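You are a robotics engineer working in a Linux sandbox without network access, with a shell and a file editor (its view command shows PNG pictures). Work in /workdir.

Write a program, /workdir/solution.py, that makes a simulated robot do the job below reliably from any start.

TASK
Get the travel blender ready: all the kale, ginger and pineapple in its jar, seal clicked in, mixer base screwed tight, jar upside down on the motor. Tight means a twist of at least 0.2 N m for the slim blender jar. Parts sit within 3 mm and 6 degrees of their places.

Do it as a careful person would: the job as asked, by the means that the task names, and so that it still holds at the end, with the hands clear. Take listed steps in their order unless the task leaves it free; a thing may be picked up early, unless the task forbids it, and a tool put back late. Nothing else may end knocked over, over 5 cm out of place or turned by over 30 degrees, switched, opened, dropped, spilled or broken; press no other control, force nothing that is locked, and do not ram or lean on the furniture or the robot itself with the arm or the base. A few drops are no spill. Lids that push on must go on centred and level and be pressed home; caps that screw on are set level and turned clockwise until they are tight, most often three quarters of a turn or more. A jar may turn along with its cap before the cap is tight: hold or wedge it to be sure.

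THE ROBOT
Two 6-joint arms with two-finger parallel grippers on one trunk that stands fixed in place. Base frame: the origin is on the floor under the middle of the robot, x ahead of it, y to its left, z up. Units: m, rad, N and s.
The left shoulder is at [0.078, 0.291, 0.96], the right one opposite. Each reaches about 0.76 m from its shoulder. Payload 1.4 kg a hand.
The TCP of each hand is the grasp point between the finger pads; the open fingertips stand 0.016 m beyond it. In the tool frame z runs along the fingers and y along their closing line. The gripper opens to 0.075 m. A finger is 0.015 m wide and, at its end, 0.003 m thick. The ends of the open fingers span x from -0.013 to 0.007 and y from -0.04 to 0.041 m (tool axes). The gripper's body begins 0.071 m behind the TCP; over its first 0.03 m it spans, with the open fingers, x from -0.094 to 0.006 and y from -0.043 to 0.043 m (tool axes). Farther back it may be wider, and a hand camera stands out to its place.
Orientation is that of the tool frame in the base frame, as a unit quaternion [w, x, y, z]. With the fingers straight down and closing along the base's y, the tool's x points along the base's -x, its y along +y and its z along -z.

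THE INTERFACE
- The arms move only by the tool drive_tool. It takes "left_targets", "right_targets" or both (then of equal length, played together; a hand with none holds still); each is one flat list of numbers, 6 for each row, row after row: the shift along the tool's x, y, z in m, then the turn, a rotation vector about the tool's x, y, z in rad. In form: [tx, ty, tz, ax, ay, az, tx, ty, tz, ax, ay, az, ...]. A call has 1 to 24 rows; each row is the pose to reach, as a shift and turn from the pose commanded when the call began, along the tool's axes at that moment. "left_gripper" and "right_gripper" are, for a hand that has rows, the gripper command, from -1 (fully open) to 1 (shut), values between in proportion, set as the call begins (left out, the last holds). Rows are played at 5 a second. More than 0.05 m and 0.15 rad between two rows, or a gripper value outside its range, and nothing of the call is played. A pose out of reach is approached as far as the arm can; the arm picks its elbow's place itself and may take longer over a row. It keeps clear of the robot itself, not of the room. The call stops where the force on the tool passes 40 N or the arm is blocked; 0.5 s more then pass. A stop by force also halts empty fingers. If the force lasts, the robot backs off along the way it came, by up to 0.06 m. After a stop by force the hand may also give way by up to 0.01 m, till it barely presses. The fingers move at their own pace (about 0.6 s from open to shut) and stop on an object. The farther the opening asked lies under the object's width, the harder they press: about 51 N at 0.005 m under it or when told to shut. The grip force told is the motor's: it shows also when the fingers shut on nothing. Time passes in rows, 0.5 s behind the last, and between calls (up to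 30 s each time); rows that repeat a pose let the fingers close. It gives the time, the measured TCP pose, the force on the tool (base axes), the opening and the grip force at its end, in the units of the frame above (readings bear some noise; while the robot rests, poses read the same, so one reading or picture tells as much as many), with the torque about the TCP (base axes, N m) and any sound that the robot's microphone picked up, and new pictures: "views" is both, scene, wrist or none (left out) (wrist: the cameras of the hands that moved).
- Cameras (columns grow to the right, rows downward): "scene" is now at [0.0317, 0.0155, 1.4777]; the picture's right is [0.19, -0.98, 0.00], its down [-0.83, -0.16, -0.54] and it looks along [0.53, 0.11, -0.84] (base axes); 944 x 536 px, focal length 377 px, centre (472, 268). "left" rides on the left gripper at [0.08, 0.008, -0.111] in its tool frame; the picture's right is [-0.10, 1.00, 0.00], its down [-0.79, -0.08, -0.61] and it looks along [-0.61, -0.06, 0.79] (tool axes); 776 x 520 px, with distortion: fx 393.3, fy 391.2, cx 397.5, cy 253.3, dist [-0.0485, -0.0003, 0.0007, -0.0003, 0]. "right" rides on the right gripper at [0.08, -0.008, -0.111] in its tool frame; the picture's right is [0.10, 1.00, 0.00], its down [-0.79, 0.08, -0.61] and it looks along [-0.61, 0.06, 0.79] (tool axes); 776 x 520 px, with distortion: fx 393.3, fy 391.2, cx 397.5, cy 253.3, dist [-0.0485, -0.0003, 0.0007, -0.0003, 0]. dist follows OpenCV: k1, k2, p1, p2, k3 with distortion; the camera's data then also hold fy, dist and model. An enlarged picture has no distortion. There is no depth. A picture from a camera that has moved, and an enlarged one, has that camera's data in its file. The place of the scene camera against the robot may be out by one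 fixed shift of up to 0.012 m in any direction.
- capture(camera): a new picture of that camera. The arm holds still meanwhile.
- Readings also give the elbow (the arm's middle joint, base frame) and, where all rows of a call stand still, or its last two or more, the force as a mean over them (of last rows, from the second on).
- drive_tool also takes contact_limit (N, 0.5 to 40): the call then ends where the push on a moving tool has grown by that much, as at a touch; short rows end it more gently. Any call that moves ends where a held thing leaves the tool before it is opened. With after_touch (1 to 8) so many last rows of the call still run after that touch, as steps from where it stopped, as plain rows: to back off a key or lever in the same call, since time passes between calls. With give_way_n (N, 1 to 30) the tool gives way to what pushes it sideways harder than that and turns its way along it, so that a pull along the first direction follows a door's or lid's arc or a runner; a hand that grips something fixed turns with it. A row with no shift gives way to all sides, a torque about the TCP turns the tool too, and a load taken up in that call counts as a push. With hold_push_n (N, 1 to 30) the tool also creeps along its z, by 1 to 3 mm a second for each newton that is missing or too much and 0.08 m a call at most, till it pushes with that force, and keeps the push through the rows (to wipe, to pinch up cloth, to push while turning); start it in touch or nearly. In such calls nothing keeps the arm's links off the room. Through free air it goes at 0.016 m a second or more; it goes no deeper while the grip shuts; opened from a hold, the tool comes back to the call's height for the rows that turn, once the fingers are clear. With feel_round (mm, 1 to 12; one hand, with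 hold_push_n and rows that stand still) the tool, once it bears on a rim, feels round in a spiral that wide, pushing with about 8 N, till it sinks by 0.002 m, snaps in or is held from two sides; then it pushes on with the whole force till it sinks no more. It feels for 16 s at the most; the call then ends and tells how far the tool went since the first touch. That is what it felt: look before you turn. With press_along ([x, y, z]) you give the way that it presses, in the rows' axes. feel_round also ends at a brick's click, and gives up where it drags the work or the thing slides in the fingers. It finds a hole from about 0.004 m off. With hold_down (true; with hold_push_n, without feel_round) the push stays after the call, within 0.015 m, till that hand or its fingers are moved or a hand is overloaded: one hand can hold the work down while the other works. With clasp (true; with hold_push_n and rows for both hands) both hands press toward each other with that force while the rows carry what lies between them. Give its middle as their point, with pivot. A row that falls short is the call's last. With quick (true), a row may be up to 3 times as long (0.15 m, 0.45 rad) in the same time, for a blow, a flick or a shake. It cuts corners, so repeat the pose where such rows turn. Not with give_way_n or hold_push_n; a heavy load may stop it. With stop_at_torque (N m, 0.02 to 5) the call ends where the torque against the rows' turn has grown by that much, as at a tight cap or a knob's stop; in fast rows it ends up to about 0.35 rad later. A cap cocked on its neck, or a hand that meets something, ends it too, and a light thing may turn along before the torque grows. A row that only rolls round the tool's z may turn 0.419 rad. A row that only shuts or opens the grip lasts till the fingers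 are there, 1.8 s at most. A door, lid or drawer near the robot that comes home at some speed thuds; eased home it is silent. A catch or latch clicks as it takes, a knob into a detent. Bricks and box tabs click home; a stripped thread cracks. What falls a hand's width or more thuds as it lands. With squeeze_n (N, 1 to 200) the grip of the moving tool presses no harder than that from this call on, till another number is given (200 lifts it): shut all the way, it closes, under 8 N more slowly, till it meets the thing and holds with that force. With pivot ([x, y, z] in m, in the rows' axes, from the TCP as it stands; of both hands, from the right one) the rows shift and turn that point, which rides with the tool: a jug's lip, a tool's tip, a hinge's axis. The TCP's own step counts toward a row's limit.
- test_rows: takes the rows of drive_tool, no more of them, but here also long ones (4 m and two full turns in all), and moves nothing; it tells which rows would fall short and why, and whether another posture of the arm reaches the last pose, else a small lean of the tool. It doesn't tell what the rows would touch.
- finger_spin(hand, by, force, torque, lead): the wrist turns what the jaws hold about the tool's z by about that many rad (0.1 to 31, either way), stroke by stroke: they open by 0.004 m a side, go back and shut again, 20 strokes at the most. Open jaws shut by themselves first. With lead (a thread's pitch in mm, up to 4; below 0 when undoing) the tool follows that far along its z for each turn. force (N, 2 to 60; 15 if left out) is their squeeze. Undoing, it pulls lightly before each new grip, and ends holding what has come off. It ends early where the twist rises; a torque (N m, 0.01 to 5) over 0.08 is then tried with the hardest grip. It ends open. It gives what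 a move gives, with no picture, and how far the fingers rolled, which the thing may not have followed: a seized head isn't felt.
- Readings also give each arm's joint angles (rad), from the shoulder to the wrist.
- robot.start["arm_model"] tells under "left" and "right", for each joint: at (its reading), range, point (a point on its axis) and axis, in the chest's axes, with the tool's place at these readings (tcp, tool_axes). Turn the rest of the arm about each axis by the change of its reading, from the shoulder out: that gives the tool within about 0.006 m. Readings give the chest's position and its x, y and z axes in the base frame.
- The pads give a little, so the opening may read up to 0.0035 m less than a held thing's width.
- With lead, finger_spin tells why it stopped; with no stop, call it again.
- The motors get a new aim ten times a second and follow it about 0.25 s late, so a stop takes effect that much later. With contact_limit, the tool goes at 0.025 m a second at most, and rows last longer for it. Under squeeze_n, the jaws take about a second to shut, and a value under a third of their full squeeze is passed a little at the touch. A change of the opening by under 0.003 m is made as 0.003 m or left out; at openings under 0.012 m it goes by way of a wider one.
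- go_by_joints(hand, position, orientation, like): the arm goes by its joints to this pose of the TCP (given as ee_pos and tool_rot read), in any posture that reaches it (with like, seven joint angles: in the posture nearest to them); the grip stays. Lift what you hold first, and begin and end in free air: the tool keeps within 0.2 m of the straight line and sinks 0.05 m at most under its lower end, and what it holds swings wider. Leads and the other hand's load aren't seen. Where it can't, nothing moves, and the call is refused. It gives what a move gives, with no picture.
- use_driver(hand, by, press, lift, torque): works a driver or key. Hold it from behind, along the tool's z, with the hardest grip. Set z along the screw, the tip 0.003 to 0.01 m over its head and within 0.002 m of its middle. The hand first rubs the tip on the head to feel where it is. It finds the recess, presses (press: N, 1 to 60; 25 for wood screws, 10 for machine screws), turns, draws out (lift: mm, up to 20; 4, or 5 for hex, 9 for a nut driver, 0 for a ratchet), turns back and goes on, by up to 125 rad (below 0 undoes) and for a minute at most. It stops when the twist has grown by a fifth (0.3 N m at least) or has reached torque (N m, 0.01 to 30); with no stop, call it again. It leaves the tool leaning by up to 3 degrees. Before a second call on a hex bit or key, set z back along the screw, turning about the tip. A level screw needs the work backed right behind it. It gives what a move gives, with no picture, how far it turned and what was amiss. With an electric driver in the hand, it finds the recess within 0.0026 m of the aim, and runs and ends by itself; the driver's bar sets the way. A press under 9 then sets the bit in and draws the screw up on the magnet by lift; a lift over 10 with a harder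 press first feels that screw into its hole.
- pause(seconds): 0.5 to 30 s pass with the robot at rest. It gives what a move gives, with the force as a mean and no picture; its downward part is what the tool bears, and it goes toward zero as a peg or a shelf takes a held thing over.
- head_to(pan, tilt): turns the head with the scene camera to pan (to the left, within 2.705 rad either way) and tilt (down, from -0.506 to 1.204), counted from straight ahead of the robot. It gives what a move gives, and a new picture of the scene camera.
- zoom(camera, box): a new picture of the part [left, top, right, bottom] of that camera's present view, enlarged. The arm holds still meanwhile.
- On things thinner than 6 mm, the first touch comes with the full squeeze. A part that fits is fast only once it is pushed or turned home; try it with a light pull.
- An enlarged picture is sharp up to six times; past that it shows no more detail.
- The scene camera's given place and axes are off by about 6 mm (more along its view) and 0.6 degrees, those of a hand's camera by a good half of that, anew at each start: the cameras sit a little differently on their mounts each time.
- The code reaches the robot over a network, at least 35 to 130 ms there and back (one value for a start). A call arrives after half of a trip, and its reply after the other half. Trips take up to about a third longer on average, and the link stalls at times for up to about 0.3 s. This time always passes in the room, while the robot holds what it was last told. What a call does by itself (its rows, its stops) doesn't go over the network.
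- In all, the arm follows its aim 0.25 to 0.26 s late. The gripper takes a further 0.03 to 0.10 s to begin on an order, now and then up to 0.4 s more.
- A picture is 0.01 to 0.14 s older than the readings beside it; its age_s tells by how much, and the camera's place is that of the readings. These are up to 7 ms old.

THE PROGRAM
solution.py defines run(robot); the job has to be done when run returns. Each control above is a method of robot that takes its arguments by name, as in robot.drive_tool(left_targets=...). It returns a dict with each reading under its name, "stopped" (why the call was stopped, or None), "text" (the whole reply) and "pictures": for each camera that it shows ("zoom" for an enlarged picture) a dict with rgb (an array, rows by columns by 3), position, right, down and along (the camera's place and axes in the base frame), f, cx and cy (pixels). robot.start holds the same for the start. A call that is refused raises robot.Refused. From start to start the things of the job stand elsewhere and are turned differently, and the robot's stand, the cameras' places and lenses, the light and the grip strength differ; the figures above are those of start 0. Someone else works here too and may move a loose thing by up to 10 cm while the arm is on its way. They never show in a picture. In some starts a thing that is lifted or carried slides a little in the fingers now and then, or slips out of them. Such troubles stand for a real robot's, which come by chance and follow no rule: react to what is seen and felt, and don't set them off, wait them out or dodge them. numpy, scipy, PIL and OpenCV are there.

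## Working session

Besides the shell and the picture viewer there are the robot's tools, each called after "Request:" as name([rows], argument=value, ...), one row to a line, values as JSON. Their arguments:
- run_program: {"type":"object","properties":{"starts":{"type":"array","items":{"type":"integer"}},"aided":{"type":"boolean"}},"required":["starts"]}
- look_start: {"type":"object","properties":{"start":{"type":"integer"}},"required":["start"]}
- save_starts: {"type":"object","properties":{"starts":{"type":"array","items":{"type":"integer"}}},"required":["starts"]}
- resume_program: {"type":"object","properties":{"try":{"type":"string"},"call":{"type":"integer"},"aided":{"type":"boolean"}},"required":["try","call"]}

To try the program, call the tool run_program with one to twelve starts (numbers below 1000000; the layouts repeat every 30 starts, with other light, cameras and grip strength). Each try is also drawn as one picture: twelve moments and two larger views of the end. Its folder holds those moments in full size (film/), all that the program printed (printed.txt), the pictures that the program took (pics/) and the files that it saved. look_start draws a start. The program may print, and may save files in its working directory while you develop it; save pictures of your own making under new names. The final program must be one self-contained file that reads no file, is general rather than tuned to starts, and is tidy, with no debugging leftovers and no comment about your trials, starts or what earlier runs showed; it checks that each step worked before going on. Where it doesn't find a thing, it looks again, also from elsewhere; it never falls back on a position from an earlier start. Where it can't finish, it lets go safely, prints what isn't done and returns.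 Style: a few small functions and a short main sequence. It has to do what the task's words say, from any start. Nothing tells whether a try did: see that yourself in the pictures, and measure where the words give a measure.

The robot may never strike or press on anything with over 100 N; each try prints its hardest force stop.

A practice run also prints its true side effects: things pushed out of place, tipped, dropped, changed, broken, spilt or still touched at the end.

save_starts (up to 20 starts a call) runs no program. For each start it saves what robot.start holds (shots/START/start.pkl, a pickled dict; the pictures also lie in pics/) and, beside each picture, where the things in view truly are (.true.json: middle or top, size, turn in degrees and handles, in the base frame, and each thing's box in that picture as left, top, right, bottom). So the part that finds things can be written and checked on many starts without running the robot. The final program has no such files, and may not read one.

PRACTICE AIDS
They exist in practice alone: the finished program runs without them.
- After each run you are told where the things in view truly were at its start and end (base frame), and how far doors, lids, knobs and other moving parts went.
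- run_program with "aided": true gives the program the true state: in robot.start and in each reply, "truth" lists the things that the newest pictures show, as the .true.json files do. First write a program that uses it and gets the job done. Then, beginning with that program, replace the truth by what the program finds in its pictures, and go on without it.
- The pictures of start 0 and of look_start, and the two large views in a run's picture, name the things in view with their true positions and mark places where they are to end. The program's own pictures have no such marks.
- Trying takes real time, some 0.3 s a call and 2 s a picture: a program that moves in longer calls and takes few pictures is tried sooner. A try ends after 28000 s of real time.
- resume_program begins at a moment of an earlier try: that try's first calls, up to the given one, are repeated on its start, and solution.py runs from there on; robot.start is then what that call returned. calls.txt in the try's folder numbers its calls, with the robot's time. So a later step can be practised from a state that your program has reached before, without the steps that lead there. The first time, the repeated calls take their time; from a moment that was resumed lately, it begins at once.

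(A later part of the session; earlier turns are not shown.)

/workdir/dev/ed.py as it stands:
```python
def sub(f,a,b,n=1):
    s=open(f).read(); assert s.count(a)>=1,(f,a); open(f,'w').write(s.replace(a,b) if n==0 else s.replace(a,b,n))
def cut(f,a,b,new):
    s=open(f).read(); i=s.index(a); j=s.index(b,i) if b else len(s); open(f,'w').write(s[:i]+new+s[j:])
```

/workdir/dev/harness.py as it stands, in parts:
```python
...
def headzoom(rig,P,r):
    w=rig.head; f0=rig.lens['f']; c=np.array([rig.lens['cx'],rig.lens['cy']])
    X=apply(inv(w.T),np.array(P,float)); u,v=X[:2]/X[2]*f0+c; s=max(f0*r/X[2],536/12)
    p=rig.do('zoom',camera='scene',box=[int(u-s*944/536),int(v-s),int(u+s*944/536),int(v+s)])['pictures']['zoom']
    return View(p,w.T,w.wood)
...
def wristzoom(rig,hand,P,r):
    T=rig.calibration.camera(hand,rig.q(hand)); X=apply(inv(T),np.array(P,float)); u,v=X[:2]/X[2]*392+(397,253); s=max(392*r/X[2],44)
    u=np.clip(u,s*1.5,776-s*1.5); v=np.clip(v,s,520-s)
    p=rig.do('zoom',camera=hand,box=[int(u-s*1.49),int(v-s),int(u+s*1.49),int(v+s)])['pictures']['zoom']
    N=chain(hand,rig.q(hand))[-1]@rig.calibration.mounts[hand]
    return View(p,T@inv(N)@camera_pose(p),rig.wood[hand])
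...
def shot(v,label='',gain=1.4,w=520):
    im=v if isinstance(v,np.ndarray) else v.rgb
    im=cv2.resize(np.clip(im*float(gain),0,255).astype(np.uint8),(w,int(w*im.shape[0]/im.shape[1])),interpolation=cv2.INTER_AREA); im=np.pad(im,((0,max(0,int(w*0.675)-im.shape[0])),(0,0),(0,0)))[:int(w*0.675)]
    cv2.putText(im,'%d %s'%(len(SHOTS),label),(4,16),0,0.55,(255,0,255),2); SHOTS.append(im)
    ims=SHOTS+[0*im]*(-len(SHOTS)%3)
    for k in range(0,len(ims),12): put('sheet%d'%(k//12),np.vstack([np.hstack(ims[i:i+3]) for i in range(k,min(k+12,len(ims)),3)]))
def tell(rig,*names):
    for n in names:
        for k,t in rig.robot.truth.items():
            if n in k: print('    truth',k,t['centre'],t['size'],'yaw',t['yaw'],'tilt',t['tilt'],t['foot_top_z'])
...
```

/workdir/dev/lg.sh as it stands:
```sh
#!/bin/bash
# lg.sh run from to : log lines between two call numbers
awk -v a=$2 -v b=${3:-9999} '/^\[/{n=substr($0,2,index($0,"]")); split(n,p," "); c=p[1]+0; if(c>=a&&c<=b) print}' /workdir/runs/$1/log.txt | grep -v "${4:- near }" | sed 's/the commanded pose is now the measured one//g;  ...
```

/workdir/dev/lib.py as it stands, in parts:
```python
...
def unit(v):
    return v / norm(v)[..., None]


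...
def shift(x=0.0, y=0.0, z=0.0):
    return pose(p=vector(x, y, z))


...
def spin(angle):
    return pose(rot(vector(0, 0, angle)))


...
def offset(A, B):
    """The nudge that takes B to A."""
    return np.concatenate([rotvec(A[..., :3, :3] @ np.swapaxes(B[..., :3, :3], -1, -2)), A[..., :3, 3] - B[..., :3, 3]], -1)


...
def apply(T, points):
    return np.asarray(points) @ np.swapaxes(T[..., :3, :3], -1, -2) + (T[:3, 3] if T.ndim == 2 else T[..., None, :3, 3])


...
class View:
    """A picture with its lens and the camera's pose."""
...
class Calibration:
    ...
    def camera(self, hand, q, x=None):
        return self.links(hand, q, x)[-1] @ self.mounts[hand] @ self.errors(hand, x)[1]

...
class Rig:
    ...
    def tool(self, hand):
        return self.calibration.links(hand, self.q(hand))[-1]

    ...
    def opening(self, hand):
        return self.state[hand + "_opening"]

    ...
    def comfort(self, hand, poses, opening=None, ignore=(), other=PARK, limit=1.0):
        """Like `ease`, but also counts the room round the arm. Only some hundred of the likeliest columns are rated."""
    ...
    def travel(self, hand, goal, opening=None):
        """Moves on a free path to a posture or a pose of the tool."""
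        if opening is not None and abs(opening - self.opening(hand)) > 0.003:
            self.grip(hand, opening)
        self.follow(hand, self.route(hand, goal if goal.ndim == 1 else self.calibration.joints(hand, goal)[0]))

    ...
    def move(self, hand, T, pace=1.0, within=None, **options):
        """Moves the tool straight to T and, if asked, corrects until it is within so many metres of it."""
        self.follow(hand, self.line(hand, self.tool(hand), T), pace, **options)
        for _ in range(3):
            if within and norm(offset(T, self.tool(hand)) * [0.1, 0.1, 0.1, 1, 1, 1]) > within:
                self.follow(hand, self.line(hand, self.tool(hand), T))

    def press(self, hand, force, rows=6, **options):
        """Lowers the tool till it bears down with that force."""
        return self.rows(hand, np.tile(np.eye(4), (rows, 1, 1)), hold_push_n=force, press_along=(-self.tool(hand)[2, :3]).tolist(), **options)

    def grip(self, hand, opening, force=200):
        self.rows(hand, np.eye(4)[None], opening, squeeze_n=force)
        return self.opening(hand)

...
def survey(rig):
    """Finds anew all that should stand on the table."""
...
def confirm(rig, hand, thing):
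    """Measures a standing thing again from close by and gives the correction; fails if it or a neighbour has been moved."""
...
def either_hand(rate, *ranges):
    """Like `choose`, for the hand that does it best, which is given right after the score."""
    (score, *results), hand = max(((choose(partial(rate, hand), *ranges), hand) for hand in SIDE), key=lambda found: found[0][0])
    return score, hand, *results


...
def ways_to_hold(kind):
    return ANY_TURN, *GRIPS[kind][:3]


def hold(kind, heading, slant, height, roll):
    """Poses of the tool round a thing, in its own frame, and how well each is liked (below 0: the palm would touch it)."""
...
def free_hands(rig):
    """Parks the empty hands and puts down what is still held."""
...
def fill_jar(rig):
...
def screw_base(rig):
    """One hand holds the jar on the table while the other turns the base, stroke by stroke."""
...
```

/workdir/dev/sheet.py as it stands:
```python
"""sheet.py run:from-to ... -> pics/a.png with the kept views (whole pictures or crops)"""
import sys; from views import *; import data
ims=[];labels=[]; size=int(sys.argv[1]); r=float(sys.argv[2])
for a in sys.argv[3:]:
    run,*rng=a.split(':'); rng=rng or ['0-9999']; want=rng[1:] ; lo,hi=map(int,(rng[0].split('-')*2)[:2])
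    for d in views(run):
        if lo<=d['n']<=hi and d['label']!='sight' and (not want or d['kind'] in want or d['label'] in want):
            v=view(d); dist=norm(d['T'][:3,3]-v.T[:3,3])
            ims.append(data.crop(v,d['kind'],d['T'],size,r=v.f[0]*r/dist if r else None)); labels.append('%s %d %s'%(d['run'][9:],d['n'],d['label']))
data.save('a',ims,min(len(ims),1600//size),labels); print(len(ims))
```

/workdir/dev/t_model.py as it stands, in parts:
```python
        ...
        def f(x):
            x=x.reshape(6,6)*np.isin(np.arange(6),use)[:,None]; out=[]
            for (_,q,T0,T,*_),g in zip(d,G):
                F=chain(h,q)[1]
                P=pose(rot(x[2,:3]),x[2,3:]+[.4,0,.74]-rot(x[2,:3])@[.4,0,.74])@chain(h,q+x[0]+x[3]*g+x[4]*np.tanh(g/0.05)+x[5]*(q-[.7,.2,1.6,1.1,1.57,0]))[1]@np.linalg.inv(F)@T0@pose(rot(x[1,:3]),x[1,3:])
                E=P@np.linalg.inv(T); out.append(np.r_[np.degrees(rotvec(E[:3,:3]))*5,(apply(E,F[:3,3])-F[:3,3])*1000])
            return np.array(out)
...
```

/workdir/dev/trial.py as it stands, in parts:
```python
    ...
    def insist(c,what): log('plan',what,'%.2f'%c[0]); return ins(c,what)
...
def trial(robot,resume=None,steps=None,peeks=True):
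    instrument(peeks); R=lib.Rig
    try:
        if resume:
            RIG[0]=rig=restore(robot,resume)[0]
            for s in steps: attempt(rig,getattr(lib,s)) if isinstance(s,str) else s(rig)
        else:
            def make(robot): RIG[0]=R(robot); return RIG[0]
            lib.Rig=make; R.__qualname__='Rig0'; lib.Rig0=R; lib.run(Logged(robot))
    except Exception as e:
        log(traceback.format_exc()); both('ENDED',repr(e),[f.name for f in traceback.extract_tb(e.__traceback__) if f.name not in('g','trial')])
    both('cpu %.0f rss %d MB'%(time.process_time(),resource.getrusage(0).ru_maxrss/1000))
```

View /workdir/pics/a.png

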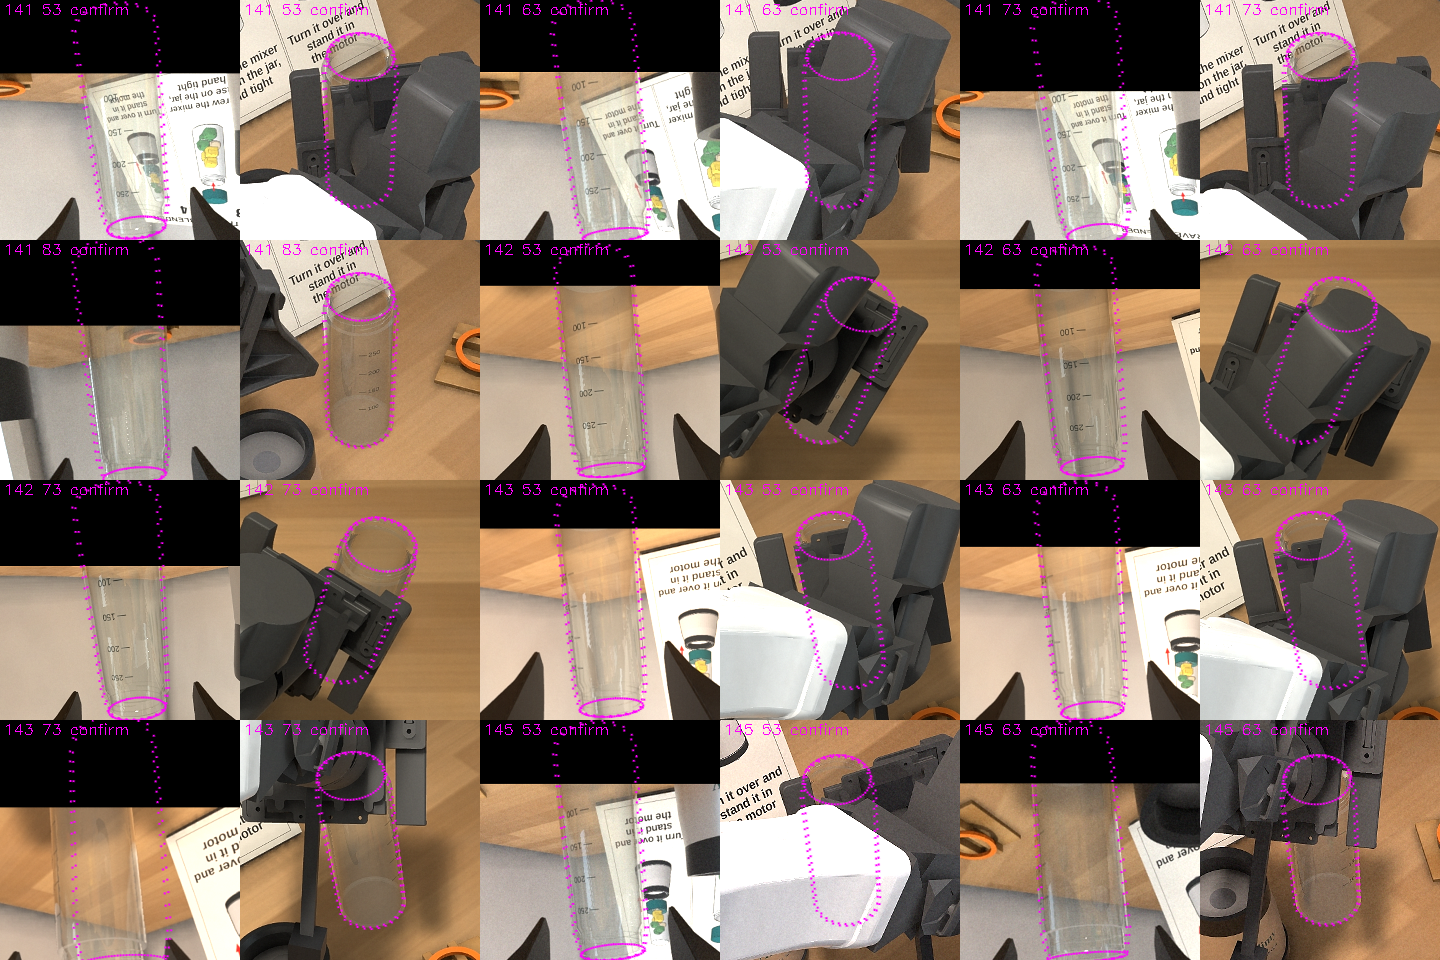

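```bash
cd /workdir/dev; grep CHECKP ../runs/037_start14{2,0,4}/log.txt; ./lg.sh 037_start142 250 400 | grep -E "close_on|fit ring" ; cat > ../solution.py <<'EOF'
import sys; sys.path.insert(0,'/workdir/dev')
from trial import *
def test(rig):
    ring=rig.the('ring'); base=rig.the('base')
    for trial_ in range(3):
        def rate(hand, turn, heading, slant, height, roll):
            (H, liking), (settled, _) = hold("ring", heading, slant, height, roll), hold("ring", heading, slant, height, roll * 1e-6)
            here, there = ring.T @ H, shift(*base.at) @ shift(z=BASE_H + 0.0035) @ spin(turn) @ settled
            return rig.comfort(hand, [here, here @ BACK, there, LIFT @ there], GRIPS["ring"].opening, [ring, base, *rig.all("rest")]) * liking, here, there
        hand, G, there = insist(either_hand(rate, ANY_TURN, *ways_to_hold("ring")), "move the ring")
        rig.travel(hand, G @ BACK, GRIPS['ring'].opening)
        G = confirm(rig, hand, ring) @ G
        def st(l,pic=True):
            print(l,(offset(rig.tool(hand),G)*[57,57,57,1e3,1e3,1e3]).round(1),rig.state[hand+'_force'],rig.opening(hand),rig.state[hand+'_finger_force'])
            if pic: shot(wristzoom(rig,hand,apply(G,[0,0,0.0165]),0.022),l)
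        rig.move(hand, G @ shift(z=-0.006), 0.6, within=0.002); st('6',False)
        rig.move(hand, shift(z=0.002) @ G, 0.4, within=0.001); st('+2')
        rig.press(hand, 2, 2); st('pressed')
        G2 = shift(z=max(rig.tool(hand)[2, 3] - G[2, 3], -0.003)) @ G
        rig.move(hand, G2, 0.4, within=0.001); st('G',False)
        rig.grip(hand,0,12); st('shut'); tell(rig,'seal')
        rig.grip(hand,0.019); rig.move(hand,G@BACK,0.6)
def run(robot): trial(robot,resume='/workdir/runs/037_start142/fill_jar.pkl',steps=[lambda rig:(free_hands(rig),survey(rig)),test])
EOF
```

```text
../runs/037_start142/log.txt:[ 50  93s]  CHECKPOINT cal call 50
../runs/037_start142/log.txt:[246 399s]  CHECKPOINT fill_jar call 246
../runs/037_start142/log.txt:[438 622s]  CHECKPOINT fit_seal call 438
../runs/037_start142/log.txt:[511 752s]  CHECKPOINT screw_base call 511
../runs/037_start142/log.txt:[551 815s]  CHECKPOINT mount call 551
../runs/037_start140/log.txt:[ 50  90s]  CHECKPOINT cal call 50
../runs/037_start140/log.txt:[229 342s]  CHECKPOINT fill_jar call 229
../runs/037_start140/log.txt:[387 540s]  CHECKPOINT fit_seal call 387
../runs/037_start140/log.txt:[456 653s]  CHECKPOINT screw_base call 456
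../runs/037_start140/log.txt:[496 716s]  CHECKPOINT mount call 496
../runs/037_start144/log.txt:[ 50  94s]  CHECKPOINT cal call 50
../runs/037_start144/log.txt:[219 326s]  CHECKPOINT fill_jar call 219
[256 409s] fit ring 0.87 moved [ 0. 0. 0. 0.1 -0.5 0. ] err [-0. 1. 1.]
[256 409s] close_on right ring@[ 0.439 -0.396 0.755] T[ 0.437 -0.372 0.772] z[ 0.26 -0.02 -0.97] 
[267 421s] ! close_on call 267 the fingers did not close on the ring
[277 433s] fit ring 0.90 moved [ 0. 0. 0. 0.4 -0.6 0. ] err [-0. 1. 1.]
[277 433s] close_on right ring@[ 0.439 -0.396 0.755] T[ 0.423 -0.378 0.772] z[ 0.1 0.07 -0.99] 
[291 448s] ! close_on call 291 the fingers did not close on the ring
[301 460s] fit ring 0.89 moved [ 0. 0. 0. -0. -0.7 0. ] err [-0. 1. 1.]
[301 460s] close_on right ring@[ 0.439 -0.396 0.755] T[ 0.434 -0.373 0.772] z[ 0.21 0. -0.98] 
[313 474s] ! close_on call 313 the fingers did not close on the ring
[323 486s] fit ring 0.88 moved [0. 0. 0. 0. 0. 0.] err [-0. 2. 1.]
[323 486s] close_on right ring@[ 0.439 -0.396 0.755] T[ 0.44 -0.371 0.772] z[ 0.26 -0.06 -0.96] 
[331 496s] ! close_on call 331 the fingers did not close on the ring
[341 507s] fit ring 0.88 moved [ 0. 0. 0. 0.2 -0.3 0. ] err [-0. 2. 1.]
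[341 507s] close_on right ring@[ 0.439 -0.397 0.755] T[ 0.437 -0.372 0.772] z[ 0.29 -0.04 -0.96] 
[352 520s] ! close_on call 352 the fingers did not close on the ring
[362 532s] fit ring 0.88 moved [0. 0. 0. 0.2 0.1 0. ] err [-0. 2. 1.]
[362 532s] close_on right ring@[ 0.439 -0.396 0.755] T[ 0.447 -0.374 0.772] z[ 0.15 -0.08 -0.99] 
[370 541s] ! close_on call 370 the fingers did not close on the ring
[380 553s] fit ring 0.86 moved [0. 0. 0. 0.3 0.3 0. ] err [0. 2. 1.]
[380 553s] close_on right ring@[ 0.435 -0.4 0.755] T[ 0.446 -0.379 0.772] z[ 0.18 -0.13 -0.97] 
```

Request:
resume_program(try="037_start142", call=246, aided=true)

```text
start 142: the program ran to its end; ended at 447 s after 55 calls; force stops 0; side effects: none; picture: runs/038_start142/film.png
truly, at the start (base frame, m): small mixer base middle [0.371, -0.23, 0.758], turned 64.0 degrees; pineapple cube middle [0.279, 0.018, 0.752], turned -50.0 degrees; pineapple cube middle [0.519, 0.093, 0.752], turned 91.0 degrees; pineapple cube middle [0.497, 0.008, 0.752], turned -43.0 degrees; ginger nub middle [0.329, -0.045, 0.751], turned -70.0 degrees; kale wad middle [0.536, 0.172, 0.752], turned 56.0 degrees; kale wad middle [0.482, 0.269, 0.752], turned -11.0 degrees; kale wad middle [0.354, -0.147, 0.752], turned -8.0 degrees; seal ring middle [0.441, -0.398, 0.757], turned -56.0 degrees; slim blender jar middle [0.52, -0.229, 0.817], turned 65.0 degrees; green mailer right front ear middle [0.261, 0.463, 0.741], turned to -0.0 degrees (shut 90.0, open 0.0); green mailer right wall top middle [0.336, 0.43, 0.741], turned to 0.0 degrees (shut 90.0, open 0.0); green mailer right outer wall middle [0.336, 0.457, 0.741], turned to 0.0 degrees (shut 90.0, open 0.0); green mailer right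 inner wall middle [0.336, 0.403, 0.741], turned to 0.0 degrees (shut 90.0, open 0.0); green mailer right back ear middle [0.411, 0.463, 0.741], turned to 0.0 degrees (shut 90.0, open 0.0); green mailer front wall middle [0.26, 0.57, 0.741], turned to 0.0 degrees (shut 90.0, open 0.0)
truly, at the end (base frame, m): small mixer base middle [0.371, -0.23, 0.758], turned 64.0 degrees; pineapple cube middle [0.36, 0.182, 0.768], turned -61.0 degrees; pineapple cube middle [0.377, 0.169, 0.811], turned -67.0 degrees; pineapple cube middle [0.36, 0.163, 0.832], turned 155.0 degrees; ginger nub middle [0.358, 0.155, 0.771], turned 160.0 degrees; kale wad middle [0.352, 0.166, 0.792], turned 93.0 degrees; kale wad middle [0.371, 0.183, 0.791], turned 136.0 degrees; kale wad middle [0.378, 0.165, 0.768], turned 150.0 degrees; seal ring middle [0.441, -0.395, 0.757], turned -57.0 degrees; slim blender jar middle [0.365, 0.169, 0.829], turned 43.0 degrees; drying rest middle [0.441, -0.398, 0.747], turned -56.0 degrees; travel blender motor middle [0.485, -0.09, 0.791], turned -90.0 degrees
truly, parts that move: green mailer right front ear turns from 90 (shut) to 0 (open) degrees: -0 at the start, -0 to -0 on the way, -0 at the end; green mailer right wall top turns from 90 (shut) to 0 (open) degrees: 0 at the start, 0 to 0 on the way, 0 at the end; green mailer right outer wall turns from 90 (shut) to 0 (open) degrees: 0 at the start, 0 to 0 on the way, 0 at the end; green mailer right inner wall turns from 90 (shut) to 0 (open) degrees: 0 at the start, 0 to 0 on the way, 0 at the end; green mailer right back ear turns from 90 (shut) to 0 (open) degrees: 0 at the start, 0 to 0 on the way, 0 at the end; green mailer front wall turns from 90 (shut) to 0 (open) degrees: 0 at the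 start, 0 to 0 on the way, 0 at the end; green mailer right lid wing turns from 90 (shut) to 0 (open) degrees: 0 at the start, 0 to 0 on the way, 0 at the end
6 [ 0.2  0.3 -0.1 -1.   0.1  5.3] [0.9, -0.8, -0.2] 0.0187 0.2
+2 [-0.1 -0.1 -0.1  0.4 -0.9  1.6] [2.8, -0.2, -1.4] 0.0187 0.1
pressed [-0.2 -0.2 -0.   0.6 -1.4  1.5] [0.0, 0.4, -1.0] 0.0187 0.0
G [0.1 0.1 0.  0.4 0.2 1.6] [-2.2, 1.5, 0.3] 0.0187 0.0
shut [ 0.2  0.1 -0.1 -0.1 -0.1  1.4] [-0.9, 0.2, -0.1] 0.0 46.1
6 [-0.1 -0.   0.2 -2.7  0.   6. ] [-0.7, 0.5, 0.7] 0.0191 0.1
+2 [-0.   0.   0.2  0.5  0.2  2.4] [-1.2, 0.9, 0.0] 0.0191 0.0
pressed [-0.   0.   0.2  0.8  0.1  0.4] [-1.4, -0.2, 0.3] 0.0191 0.0
G [-0.1  0.  -0.   0.9  0.2  0.4] [-0.7, 0.0, 0.5] 0.0191 0.2
shut [-0.   0.1 -0.   0.3  0.   0.7] [-0.6, 0.0, -0.8] 0.0 34.3
6 [-0.   0.1 -0.1 -0.8  0.3  4.8] [-1.3, 0.4, 0.2] 0.0191 0.1
+2 [ 0.  -0.1  0.  -0.2  0.5  1.6] [3.1, -0.2, -0.9] 0.0191 0.2
pressed [ 0.  -0.1 -0.1 -0.8 -0.2  1.1] [1.4, -0.6, 0.4] 0.0191 0.1
G [ 0.  -0.1 -0.1 -0.4 -0.3  0.8] [-0.5, 0.4, -0.5] 0.0191 0.1
shut [-0.3 -0.2  0.1  0.4  0.2  0.8] [-0.1, 0.1, -0.9] 0.0 34.6
cpu 9 rss 236 MB
```

View /workdir/runs/038_start142/sheet0.png

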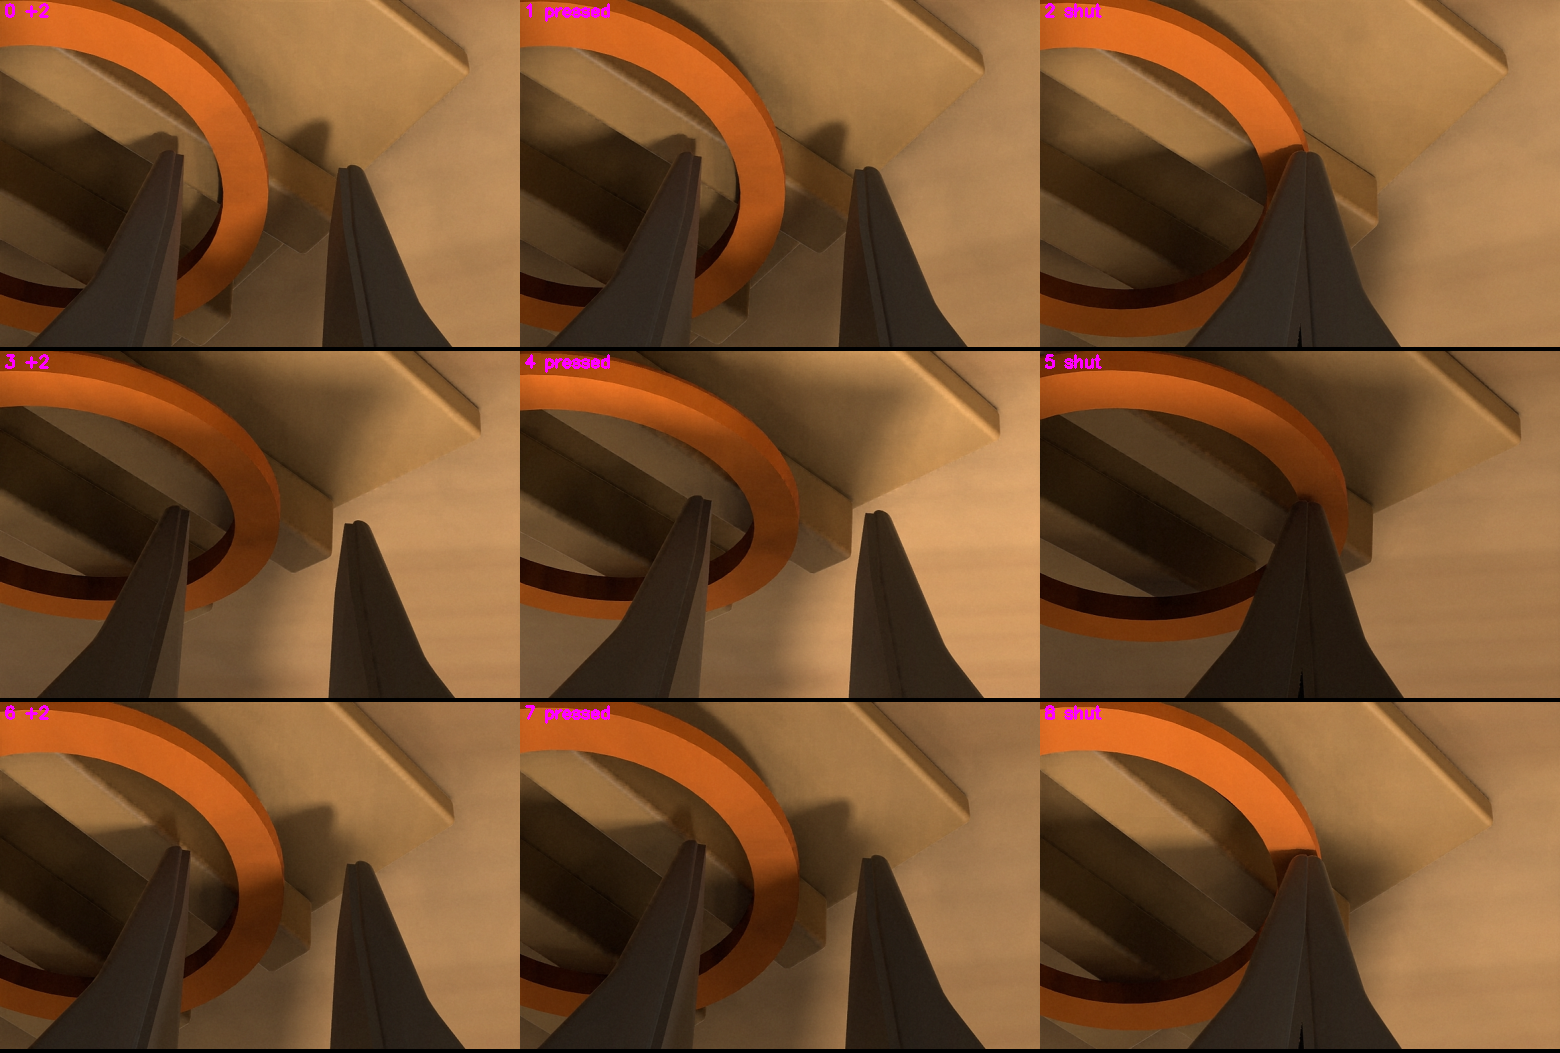

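```bash
cd /workdir/dev; python3 - <<'EOF'
from ed import *
f='../solution.py'
sub(f,'range(3)','range(6)')
sub(f,"within=0.001); st('+2')","within=0.001); st('+2',False)")
sub(f,"rig.press(hand, 2, 2); st('pressed')","rig.press(hand, 2, 4+trial_%3); st('pressed %d'%(4+trial_%3),False)")
sub(f,"rig.grip(hand,0.019); rig.move(hand,G@BACK,0.6)","""G3=rig.tool(hand); rig.move(hand,G3@shift(z=-0.04),0.6); print('lifted',rig.opening(hand)); shot(wristzoom(rig,hand,apply(rig.tool(hand),[0,0,0.0165]),0.03),'up'); rig.move(hand,shift(z=0.002)@G3,0.5,within=0.001)
        rig.grip(hand,0.019); rig.move(hand,G@BACK,0.6)""")
EOF
```

```text
(no output)
```

Request:
resume_program(try="037_start142", call=246, aided=true)

```text
start 142: the program ran to its end; ended at 510 s after 110 calls; force stops 0; side effects: none; picture: runs/039_start142/film.png
truly, at the start (base frame, m): small mixer base middle [0.371, -0.23, 0.758], turned 64.0 degrees; pineapple cube middle [0.279, 0.018, 0.752], turned -50.0 degrees; pineapple cube middle [0.519, 0.093, 0.752], turned 91.0 degrees; pineapple cube middle [0.497, 0.008, 0.752], turned -43.0 degrees; ginger nub middle [0.329, -0.045, 0.751], turned -70.0 degrees; kale wad middle [0.536, 0.172, 0.752], turned 56.0 degrees; kale wad middle [0.482, 0.269, 0.752], turned -11.0 degrees; kale wad middle [0.354, -0.147, 0.752], turned -8.0 degrees; seal ring middle [0.441, -0.398, 0.757], turned -56.0 degrees; slim blender jar middle [0.52, -0.229, 0.817], turned 65.0 degrees; green mailer right front ear middle [0.261, 0.463, 0.741], turned to -0.0 degrees (shut 90.0, open 0.0); green mailer right wall top middle [0.336, 0.43, 0.741], turned to 0.0 degrees (shut 90.0, open 0.0); green mailer right outer wall middle [0.336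, 0.457, 0.741], turned to 0.0 degrees (shut 90.0, open 0.0); green mailer right inner wall middle [0.336, 0.403, 0.741], turned to 0.0 degrees (shut 90.0, open 0.0); green mailer right back ear middle [0.411, 0.463, 0.741], turned to 0.0 degrees (shut 90.0, open 0.0); green mailer front wall middle [0.26, 0.57, 0.741], turned to 0.0 degrees (shut 90.0, open 0.0)
truly, at the end (base frame, m): small mixer base middle [0.371, -0.23, 0.758], turned 64.0 degrees; pineapple cube middle [0.36, 0.163, 0.832], turned 155.0 degrees; ginger nub middle [0.358, 0.155, 0.771], turned 160.0 degrees; kale wad middle [0.352, 0.166, 0.792], turned 93.0 degrees; kale wad middle [0.371, 0.183, 0.791], turned 136.0 degrees; seal ring middle [0.43, -0.385, 0.757], turned -87.0 degrees; slim blender jar middle [0.365, 0.169, 0.829], turned 43.0 degrees; drying rest middle [0.44, -0.398, 0.747], turned -57.0 degrees; travel blender motor middle [0.485, -0.09, 0.791], turned -90.0 degrees
truly, parts that move: green mailer right front ear turns from 90 (shut) to 0 (open) degrees: -0 at the start, -0 to -0 on the way, -0 at the end; green mailer right wall top turns from 90 (shut) to 0 (open) degrees: 0 at the start, 0 to 0 on the way, 0 at the end; green mailer right outer wall turns from 90 (shut) to 0 (open) degrees: 0 at the start, 0 to 0 on the way, 0 at the end; green mailer right inner wall turns from 90 (shut) to 0 (open) degrees: 0 at the start, 0 to 0 on the way, 0 at the end; green mailer right back ear turns from 90 (shut) to 0 (open) degrees: 0 at the start, 0 to 0 on the way, 0 at the end; green mailer front wall turns from 90 (shut) to 0 (open) degrees: 0 at the start, 0 to 0 on the way, 0 at the end
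6 [ 0.2  0.1 -0.  -1.1  0.9  4.4] [-1.7, -0.4, 0.2] 0.0187 0.2
+2 [-0.3  0.1 -0.1 -0.  -0.   1.4] [1.1, -0.1, 1.0] 0.0187 0.0
pressed 4 [-0.2  0.1 -0.1  0.1  0.3 -0. ] [0.1, -0.3, 1.1] 0.0187 0.2
G [-0.2  0.1  0.   0.   0.2 -0. ] [0.3, 0.5, 1.3] 0.0187 0.1
shut [-0.2  0.1 -0.  -0.1 -0.4 -0. ] [-0.4, -0.1, 1.5] 0.0 45.6
lifted 0.0
6 [ 0.  -0.2 -0.  -2.2 -0.2  7.1] [-1.8, 0.2, 1.6] 0.0191 0.1
+2 [ 0.1 -0.  -0.   0.4 -0.3  1.6] [1.0, 0.5, -1.2] 0.0191 0.1
pressed 5 [-0.3 -0.  -0.1  0.4 -0.8 -1.2] [-0.4, 0.2, 1.1] 0.0191 0.1
G [-0.2 -0.1 -0.   0.6 -0.5 -1.7] [-0.2, 0.1, -0.1] 0.0191 0.0
shut [-0.2 -0.1 -0.1  0.8 -0.4 -1.7] [0.0, -0.4, 0.3] 0.004 14.6
lifted 0.004
6 [ 0.1 -0.3  0.1 -0.2  1.5  6.7] [0.4, -0.9, 0.1] 0.0191 0.0
+2 [ 0.1  0.3 -0.1 -0.3  0.1  1.3] [0.5, 0.2, 0.1] 0.0191 0.1
pressed 6 [ 0.1  0.2 -0.1 -0.3  0.1 -1.9] [-0.5, 0.4, 0.4] 0.0191 0.0
G [-0.4 -0.1  0.   0.  -0.1 -1.9] [2.5, -0.8, -0.2] 0.0191 0.0
shut [-0.3 -0.2  0.   0.9 -0.3 -2.2] [1.9, -0.1, 2.9] 0.0054 8.4
lifted 0.0054
6 [ 0.1 -0.1  0.5 -1.6 -0.3  6.1] [0.1, 0.6, 1.4] 0.0194 0.0
+2 [ 0.1 -0.  -0.1  0.2 -0.5  2.1] [-2.3, 0.2, 0.2] 0.0194 0.0
pressed 4 [ 0.1 -0.  -0.   0.3  0.1  0. ] [0.0, -0.1, 0.4] 0.0194 0.2
G [ 0.2  0.1  0.  -0.1 -0.2 -0.7] [-1.7, 0.0, 1.8] 0.0194 0.0
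shut [-0.1  0.1 -0.2  0.5 -0.3 -0.9] [-0.8, 0.2, -0.5] 0.0 24.8
lifted 0.0
6 [ 0.  -0.2 -0.  -0.5  1.9  7.1] [-1.2, 0.5, 2.1] 0.0191 0.1
+2 [-0.  -0.1 -0.2 -0.1 -0.6  1.7] [-0.9, 0.0, -0.3] 0.0191 0.2
pressed 5 [-0.  -0.1 -0.2 -0.2 -0.5 -1.5] [0.2, -1.1, 0.3] 0.0191 0.0
G [ 0.1  0.3  0.2 -0.4 -0.4 -1.7] [-0.5, 1.1, 0.5] 0.0191 0.0
shut [ 0.1  0.3  0.3 -0.1 -0.8 -1.5] [0.2, 0.4, 0.2] 0.004 13.8
lifted 0.004
6 [-0.2 -0.   0.   0.1 -1.1  6.3] [-2.7, 0.8, -0.5] 0.0191 0.1
+2 [ 0.3  0.1 -0.1 -0.  -0.6  2.3] [0.1, 0.3, 0.9] 0.0191 0.0
pressed 6 [ 0.3  0.   0.   0.3 -0.7 -1.6] [-2.1, 0.0, -0.7] 0.0191 0.1
G [-0.2  0.1  0.1  0.4  0.4 -1.7] [1.0, -0.3, -0.5] 0.0191 0.1
shut [-0.1  0.2  0.3 -0.3  1.5 -2. ] [-1.4, 0.6, 0.5] 0.0 33.0
lifted 0.0
cpu 14 rss 236 MB
```

```bash
cd /workdir/dev; ./lg.sh 037_start146 410 440; echo; ./lg.sh 037_start147 385 476 | grep -v "things"; echo; ./lg.sh 037_start148 150 260 | grep -v "fit \|in hand\|close_on"| cut -c1-150 | head -50
```

```text
[412 601s] fit blender 0.51 moved [0. 0. 0. 0.5 0.2 0. ] err [ 1. -1. 1.]
[412 601s] close_on right blender@[0.348 0.195 0.752] T[0.348 0.191 0.874] z[-0.08 0.66 -0.75] 
[420 609s] in hand blender err [ 1. -0. 2.] open 0.0581 49.4
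[420 609s] hand_over right T[-0.001 -0. 0.02 ] z[0.39 0.17 0.91] 
[420 609s] plan hand the blender over 0.95
[423 621s] close_on left blender@[ 0.324 -0.068 0.881] T[ 0.319 -0.086 0.875] z[ 0.21 -0.89 -0.4 ] 
[426 624s] [426] drive_tool {} -> stopped in row 2 (left hand): the arm was blocked; stops so far: 1 | 
[426 625s] ! close_on call 426 the left arm was stopped: 
[426 625s] Trying again, since the left arm was stopped: stopped in row 2 (left hand): the arm was blocked; .
[426 625s] free_hands 
[427 625s] [427] pause {'seconds': 1} -> None stops so far: 1
[428 627s] [428] drive_tool {} -> None stops so far: 1
[428 631s] put_down right 
[428 631s] plan put the blender down 0.99
[428 631s] set_down right T[0.236 0.143 0.861] z[-0.52 0.41 -0.75] 
[429 631s] [429] drive_tool {} -> None stops so far: 1
[430 637s] [430] drive_tool {} -> None stops so far: 1
[431 639s] [431] drive_tool {} -> None stops so far: 1
[432 640s] [432] drive_tool {} -> stopped in row 2 (right hand): the arm was blocked; stops so far: 2 | 
[432 642s] ! set_down call 432 the right arm was stopped: 
[432 642s] Trying again, since the right arm was stopped: stopped in row 2 (right hand): the arm was blocked; .
[432 642s] free_hands 
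[433 642s] [433] pause {'seconds': 1} -> None stops so far: 2
[434 643s] [434] drive_tool {} -> None stops so far: 2
[434 644s] put_down right 
[434 644s] leave right 
[435 644s] [435] drive_tool {'squeeze_n': 200, 'right_gripper': -1.0} -> None heard: thud | stops so far: 2
[436 645s] [436] drive_tool {} -> None stops so far: 2
[436 647s] survey 
[437 647s] [437] drive_tool {} -> None stops so far: 2

[385 590s] mount 
[385 590s] plan reach over the motor 0.96
[385 590s] fetch left blender@[0.311 0.269 0.752] T[-0.001 -0. 0.02 ] z[0.49 0.2 0.85] 
[385 590s] plan take the blender 0.99
[385 590s] take right blender@[0.311 0.269 0.752] T[0.309 0.266 0.876] z[ 0.35 0.58 -0.74] 
[385 590s] grasp right blender@[0.311 0.269 0.752] T[0.309 0.266 0.876] z[ 0.35 0.58 -0.74] 
[388 599s] fit blender 0.47 moved [ 0. 0. 0. 0.2 -1. 0. ] err [-0. -3. 1.]
[388 599s] close_on right blender@[0.311 0.268 0.752] T[0.309 0.265 0.876] z[ 0.35 0.58 -0.74] 
[397 608s] in hand blender err [-1. -1. 1.] open 0.0588 49.9
[397 608s] hand_over right T[-0.001 -0. 0.02 ] z[0.49 0.2 0.85] 
[397 608s] plan hand the blender over 0.97
[400 621s] close_on left blender@[ 0.304 -0.077 0.866] T[ 0.301 -0.096 0.86 ] z[ 0.41 -0.79 -0.46] 
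[405 626s] in hand blender err [ 2. -2. 4.] open 0.0587 50.0
[410 635s] in hand blender err [ 3. -1. -1.] open 0.0589 50.0
[413 639s] fit motor 0.29 moved [ 0. 0. 0. -0.7 -0.2 0. ] err [-0. 0. 0.]
[413 639s] seat left T[0.547 0.139 0.978] z[ 0.49 -0.2 -0.85] 
[415 645s] seat {} [ 6.102 -1.291 15.966]
[416 645s] [416] drive_tool {'hold_push_n': 5, 'press_along': [0.554942685353115, 0.002209549985739054, 0.8318856495107572], 'feel_round': 12} -> None the left tool went 
[416 662s] seat {'feel_round': 12} [10.42 -5.069 12.968]
[417 663s] ! seat call 417 the blender did not go home
[417 663s] Trying again, since the blender did not go home.
[417 663s] free_hands 
[418 665s] put_down left 
[418 665s] plan put the blender down 1.00
[418 665s] set_down left T[0.253 0.108 0.896] z[-0.25 -0.47 -0.85] 
[423 673s] leave left 
[425 675s] survey 
[434 693s] fit blender 0.13 moved [ 0. 0. 0. -5.2 12.5 0. ] err [557. 249. -22.]
[437 701s] fit blender 0.32 moved [ 0. 0. 0. -2.1 0.1 0. ] err [ -0. -1. -22.]
[437 701s] mount 
[437 701s] plan reach over the motor 0.97
[437 701s] fetch left blender@[0.27 0.136 0.74 ] T[-0.001 -0. 0.02 ] z[0.52 0.13 0.84] 
[437 701s] plan take the blender 1.00
[437 701s] take right blender@[0.27 0.136 0.74 ] T[0.271 0.132 0.864] z[-0.2 0.61 -0.76] 
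[437 701s] grasp right blender@[0.27 0.136 0.74 ] T[0.271 0.132 0.864] z[-0.2 0.61 -0.76] 
[440 707s] fit blender 0.24 moved [ 0. 0. 0. -1.5 0.6 0. ] err [ 0. -1. -22.]
[440 707s] close_on right blender@[0.269 0.136 0.74 ] T[0.27 0.133 0.864] z[-0.2 0.61 -0.76] 
[450 717s] in hand blender err [ -0. -1. -22.] open 0.0582 49.5
[450 717s] hand_over right T[-0.001 -0. 0.02 ] z[0.52 0.13 0.84] 
[450 717s] plan hand the blender over 0.92
[453 728s] close_on left blender@[ 0.404 -0.059 0.877] T[ 0.4 -0.077 0.868] z[ 0.4 -0.77 -0.49] 
[460 734s] in hand blender err [ 5. 19. 11.] open 0.0582 50.2
[465 746s] in hand blender err [ 4. 18. 9.] open 0.0589 49.9
[468 749s] fit motor 0.29 moved [ 0. 0. 0. -0.2 0. 0. ] err [0. 0. 1.]
[468 749s] seat left T[0.547 0.138 0.978] z[ 0.52 -0.13 -0.85] 
[472 756s] seat {} [ 1.814 0.3 -2.794]
[473 756s] in hand blender err [ 4. -0. 19.] open 0.0589 50.0
[476 762s] CHECKPOINT mount call 476
[476 762s] cpu 105 rss 340 MB

[160 226s] [160] drive_tool {'squeeze_n': 200, 'left_gripper': -0.17333333333333334} -> None heard: thud
[161 228s] put_in T[ 0.377 -0.005 0.763] z[-0. 0. -1.] right ginger@[ 0.377 -0.005 0.74 ] 
[161 228s] plan reach over the jar 1.01
[161 228s] take right ginger@[ 0.377 -0.005 0.74 ] T[ 0.377 -0.005 0.763] z[-0. 0. -1.] 
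[161 228s] grasp right ginger@[ 0.377 -0.005 0.74 ] T[ 0.377 -0.005 0.763] z[-0. 0. -1.] 
[182 261s] bring_jar jar@[ 0.421 -0.135 0.74 ] 
[182 261s] plan stand the jar 0.85
[182 261s] relocate jar@[ 0.421 -0.135 0.74 ] 
[182 261s] plan move the jar 1.00
[182 261s] take left jar@[ 0.421 -0.135 0.74 ] T[ 0.416 -0.135 0.845] z[ 0.86 -0.12 -0.5 ] 
[182 261s] grasp left jar@[ 0.421 -0.135 0.74 ] T[ 0.416 -0.135 0.845] z[ 0.86 -0.12 -0.5 ] 
[187 275s] ! grasp call 187 the jar is not where it was seen
[187 275s] Trying again, since the jar is not where it was seen.
[187 275s] free_hands 
[189 283s] survey 
[194 283s] things rest@[ 0.561 -0.134 0.74 ] motor@[0.509 0.104 0.74 ] jar@[ 0.421 -0.136 0.74 ] base@[ 0.51 -0.225 0.74 ] ring@[ 0.561 -0.134 0.755] 
[194 283s] fill_jar 
[194 283s] bring_jar jar@[ 0.421 -0.136 0.74 ] 
[194 283s] plan stand the jar 0.84
[194 283s] relocate jar@[ 0.421 -0.136 0.74 ] 
[194 283s] plan move the jar 1.00
[194 283s] take left jar@[ 0.421 -0.136 0.74 ] T[ 0.416 -0.132 0.844] z[ 0.71 -0.63 -0.3 ] 
[194 283s] grasp left jar@[ 0.421 -0.136 0.74 ] T[ 0.416 -0.132 0.844] z[ 0.71 -0.63 -0.3 ] 
[206 306s] set_down left T[ 0.419 -0.126 0.844] z[ 0.83 -0.47 -0.3 ] 
[210 310s] leave left 
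[212 313s] survey 
[230 355s] things rest@[ 0.561 -0.134 0.74 ] motor@[0.509 0.104 0.74 ] jar@[ 0.428 -0.131 0.74 ] base@[ 0.51 -0.225 0.74 ] ring@[ 0.562 -0.134 0.755] 
[230 355s] bring_jar jar@[ 0.428 -0.131 0.74 ] 
[230 355s] plan stand the jar 0.81
[230 355s] relocate jar@[ 0.428 -0.131 0.74 ] 
[230 355s] plan move the jar 1.00
[230 355s] take left jar@[ 0.428 -0.131 0.74 ] T[ 0.427 -0.127 0.848] z[ 0.26 -0.7 -0.66] 
[230 355s] grasp left jar@[ 0.428 -0.131 0.74 ] T[ 0.427 -0.127 0.848] z[ 0.26 -0.7 -0.66] 
[242 372s] set_down left T[ 0.42 -0.139 0.848] z[ 0.74 -0.12 -0.66] 
[247 379s] leave left 
[249 381s] survey 
[255 386s] things rest@[ 0.561 -0.134 0.74 ] motor@[0.509 0.104 0.74 ] jar@[ 0.428 -0.138 0.74 ] base@[ 0.51 -0.225 0.74 ] ring@[ 0.562 -0.134 0.755] 
[255 386s] bring_jar jar@[ 0.428 -0.138 0.74 ] 
[255 386s] plan stand the jar 0.85
[255 386s] relocate jar@[ 0.428 -0.138 0.74 ] 
[255 386s] plan move the jar 1.00
[255 386s] take left jar@[ 0.428 -0.138 0.74 ] T[ 0.423 -0.137 0.84 ] z[ 0.86 -0.25 -0.44] 
[255 386s] grasp left jar@[ 0.428 -0.138 0.74 ] T[ 0.423 -0.137 0.84 ] z[ 0.86 -0.25 -0.44] 
[258 398s] ! grasp call 258 the jar is not where it was seen
[258 398s] Trying again, since the jar is not where it was seen.
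[258 398s] free_hands 
[260 405s] survey 
```

```bash
cd /workdir/dev; python3 sheet.py 300 0.16 037_start146:412-440 037_start147:395-425
```

```text
8
```

View /workdir/pics/a.png

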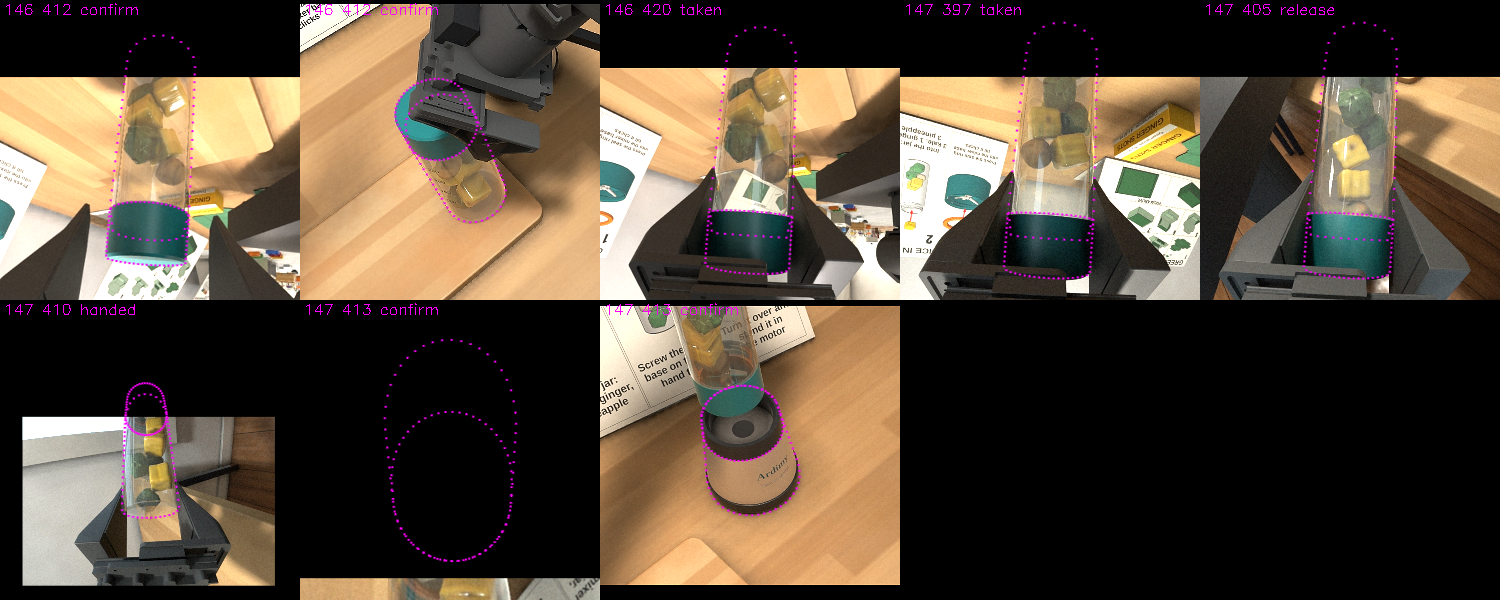

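```bash
cd /workdir/dev; sed -n '420,434p' ../runs/037_start146/calls.txt | cut -c1-100; cat > ../solution.py <<'EOF'
import sys; sys.path.insert(0,'/workdir/dev')
from trial import *
def test(rig):
    for h in SIDE: print(h,rig.tool(h).round(3).tolist(),rig.state[h+'_force'],rig.q(h).round(2))
    P=rig.tool('left')[:3,3]
    shot(headzoom(rig,P,0.1),'head'); t=dict(rig.robot.truth)
    for h in SIDE:
        p=rig.do('capture',camera=h)['pictures'][h]; shot(View(p,rig.calibration.camera(h,rig.q(h))),h,1.2)
    t=rig.robot.truth; a,j=np.array(t['small mixer base']['centre']),np.array(t['slim blender jar']['centre']); ax=unit(j-a); foot=j+ax*JAR_H/2
    for h in SIDE: print(h,'foot in tool',(apply(inv(rig.tool(h)),foot+rig.off/1000)*1000).round(1),'axis',(rig.tool(h)[:3,:3].T@ax).round(3))
    print(rig.off)
def run(robot): trial(robot,resume='/workdir/runs/037_start146/screw_base.pkl',steps=[test])
EOF
sed -i 's/for s in steps: attempt(rig,getattr(lib,s)) if isinstance(s,str) else s(rig)/for s in steps: lib.attempt(rig,getattr(lib,s)) if isinstance(s,str) else s(rig)/' trial.py
```

```text
420 608.9 s capture
421 615.2 s drive_tool
422 617.0 s drive_tool
423 621.0 s drive_tool
424 622.8 s drive_tool
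425 623.9 s drive_tool
426 625.4 s drive_tool
427 626.9 s pause
428 631.3 s drive_tool
429 636.9 s drive_tool
430 639.2 s drive_tool
431 640.4 s drive_tool
432 641.7 s drive_tool
433 643.3 s pause
434 644.3 s drive_tool
```

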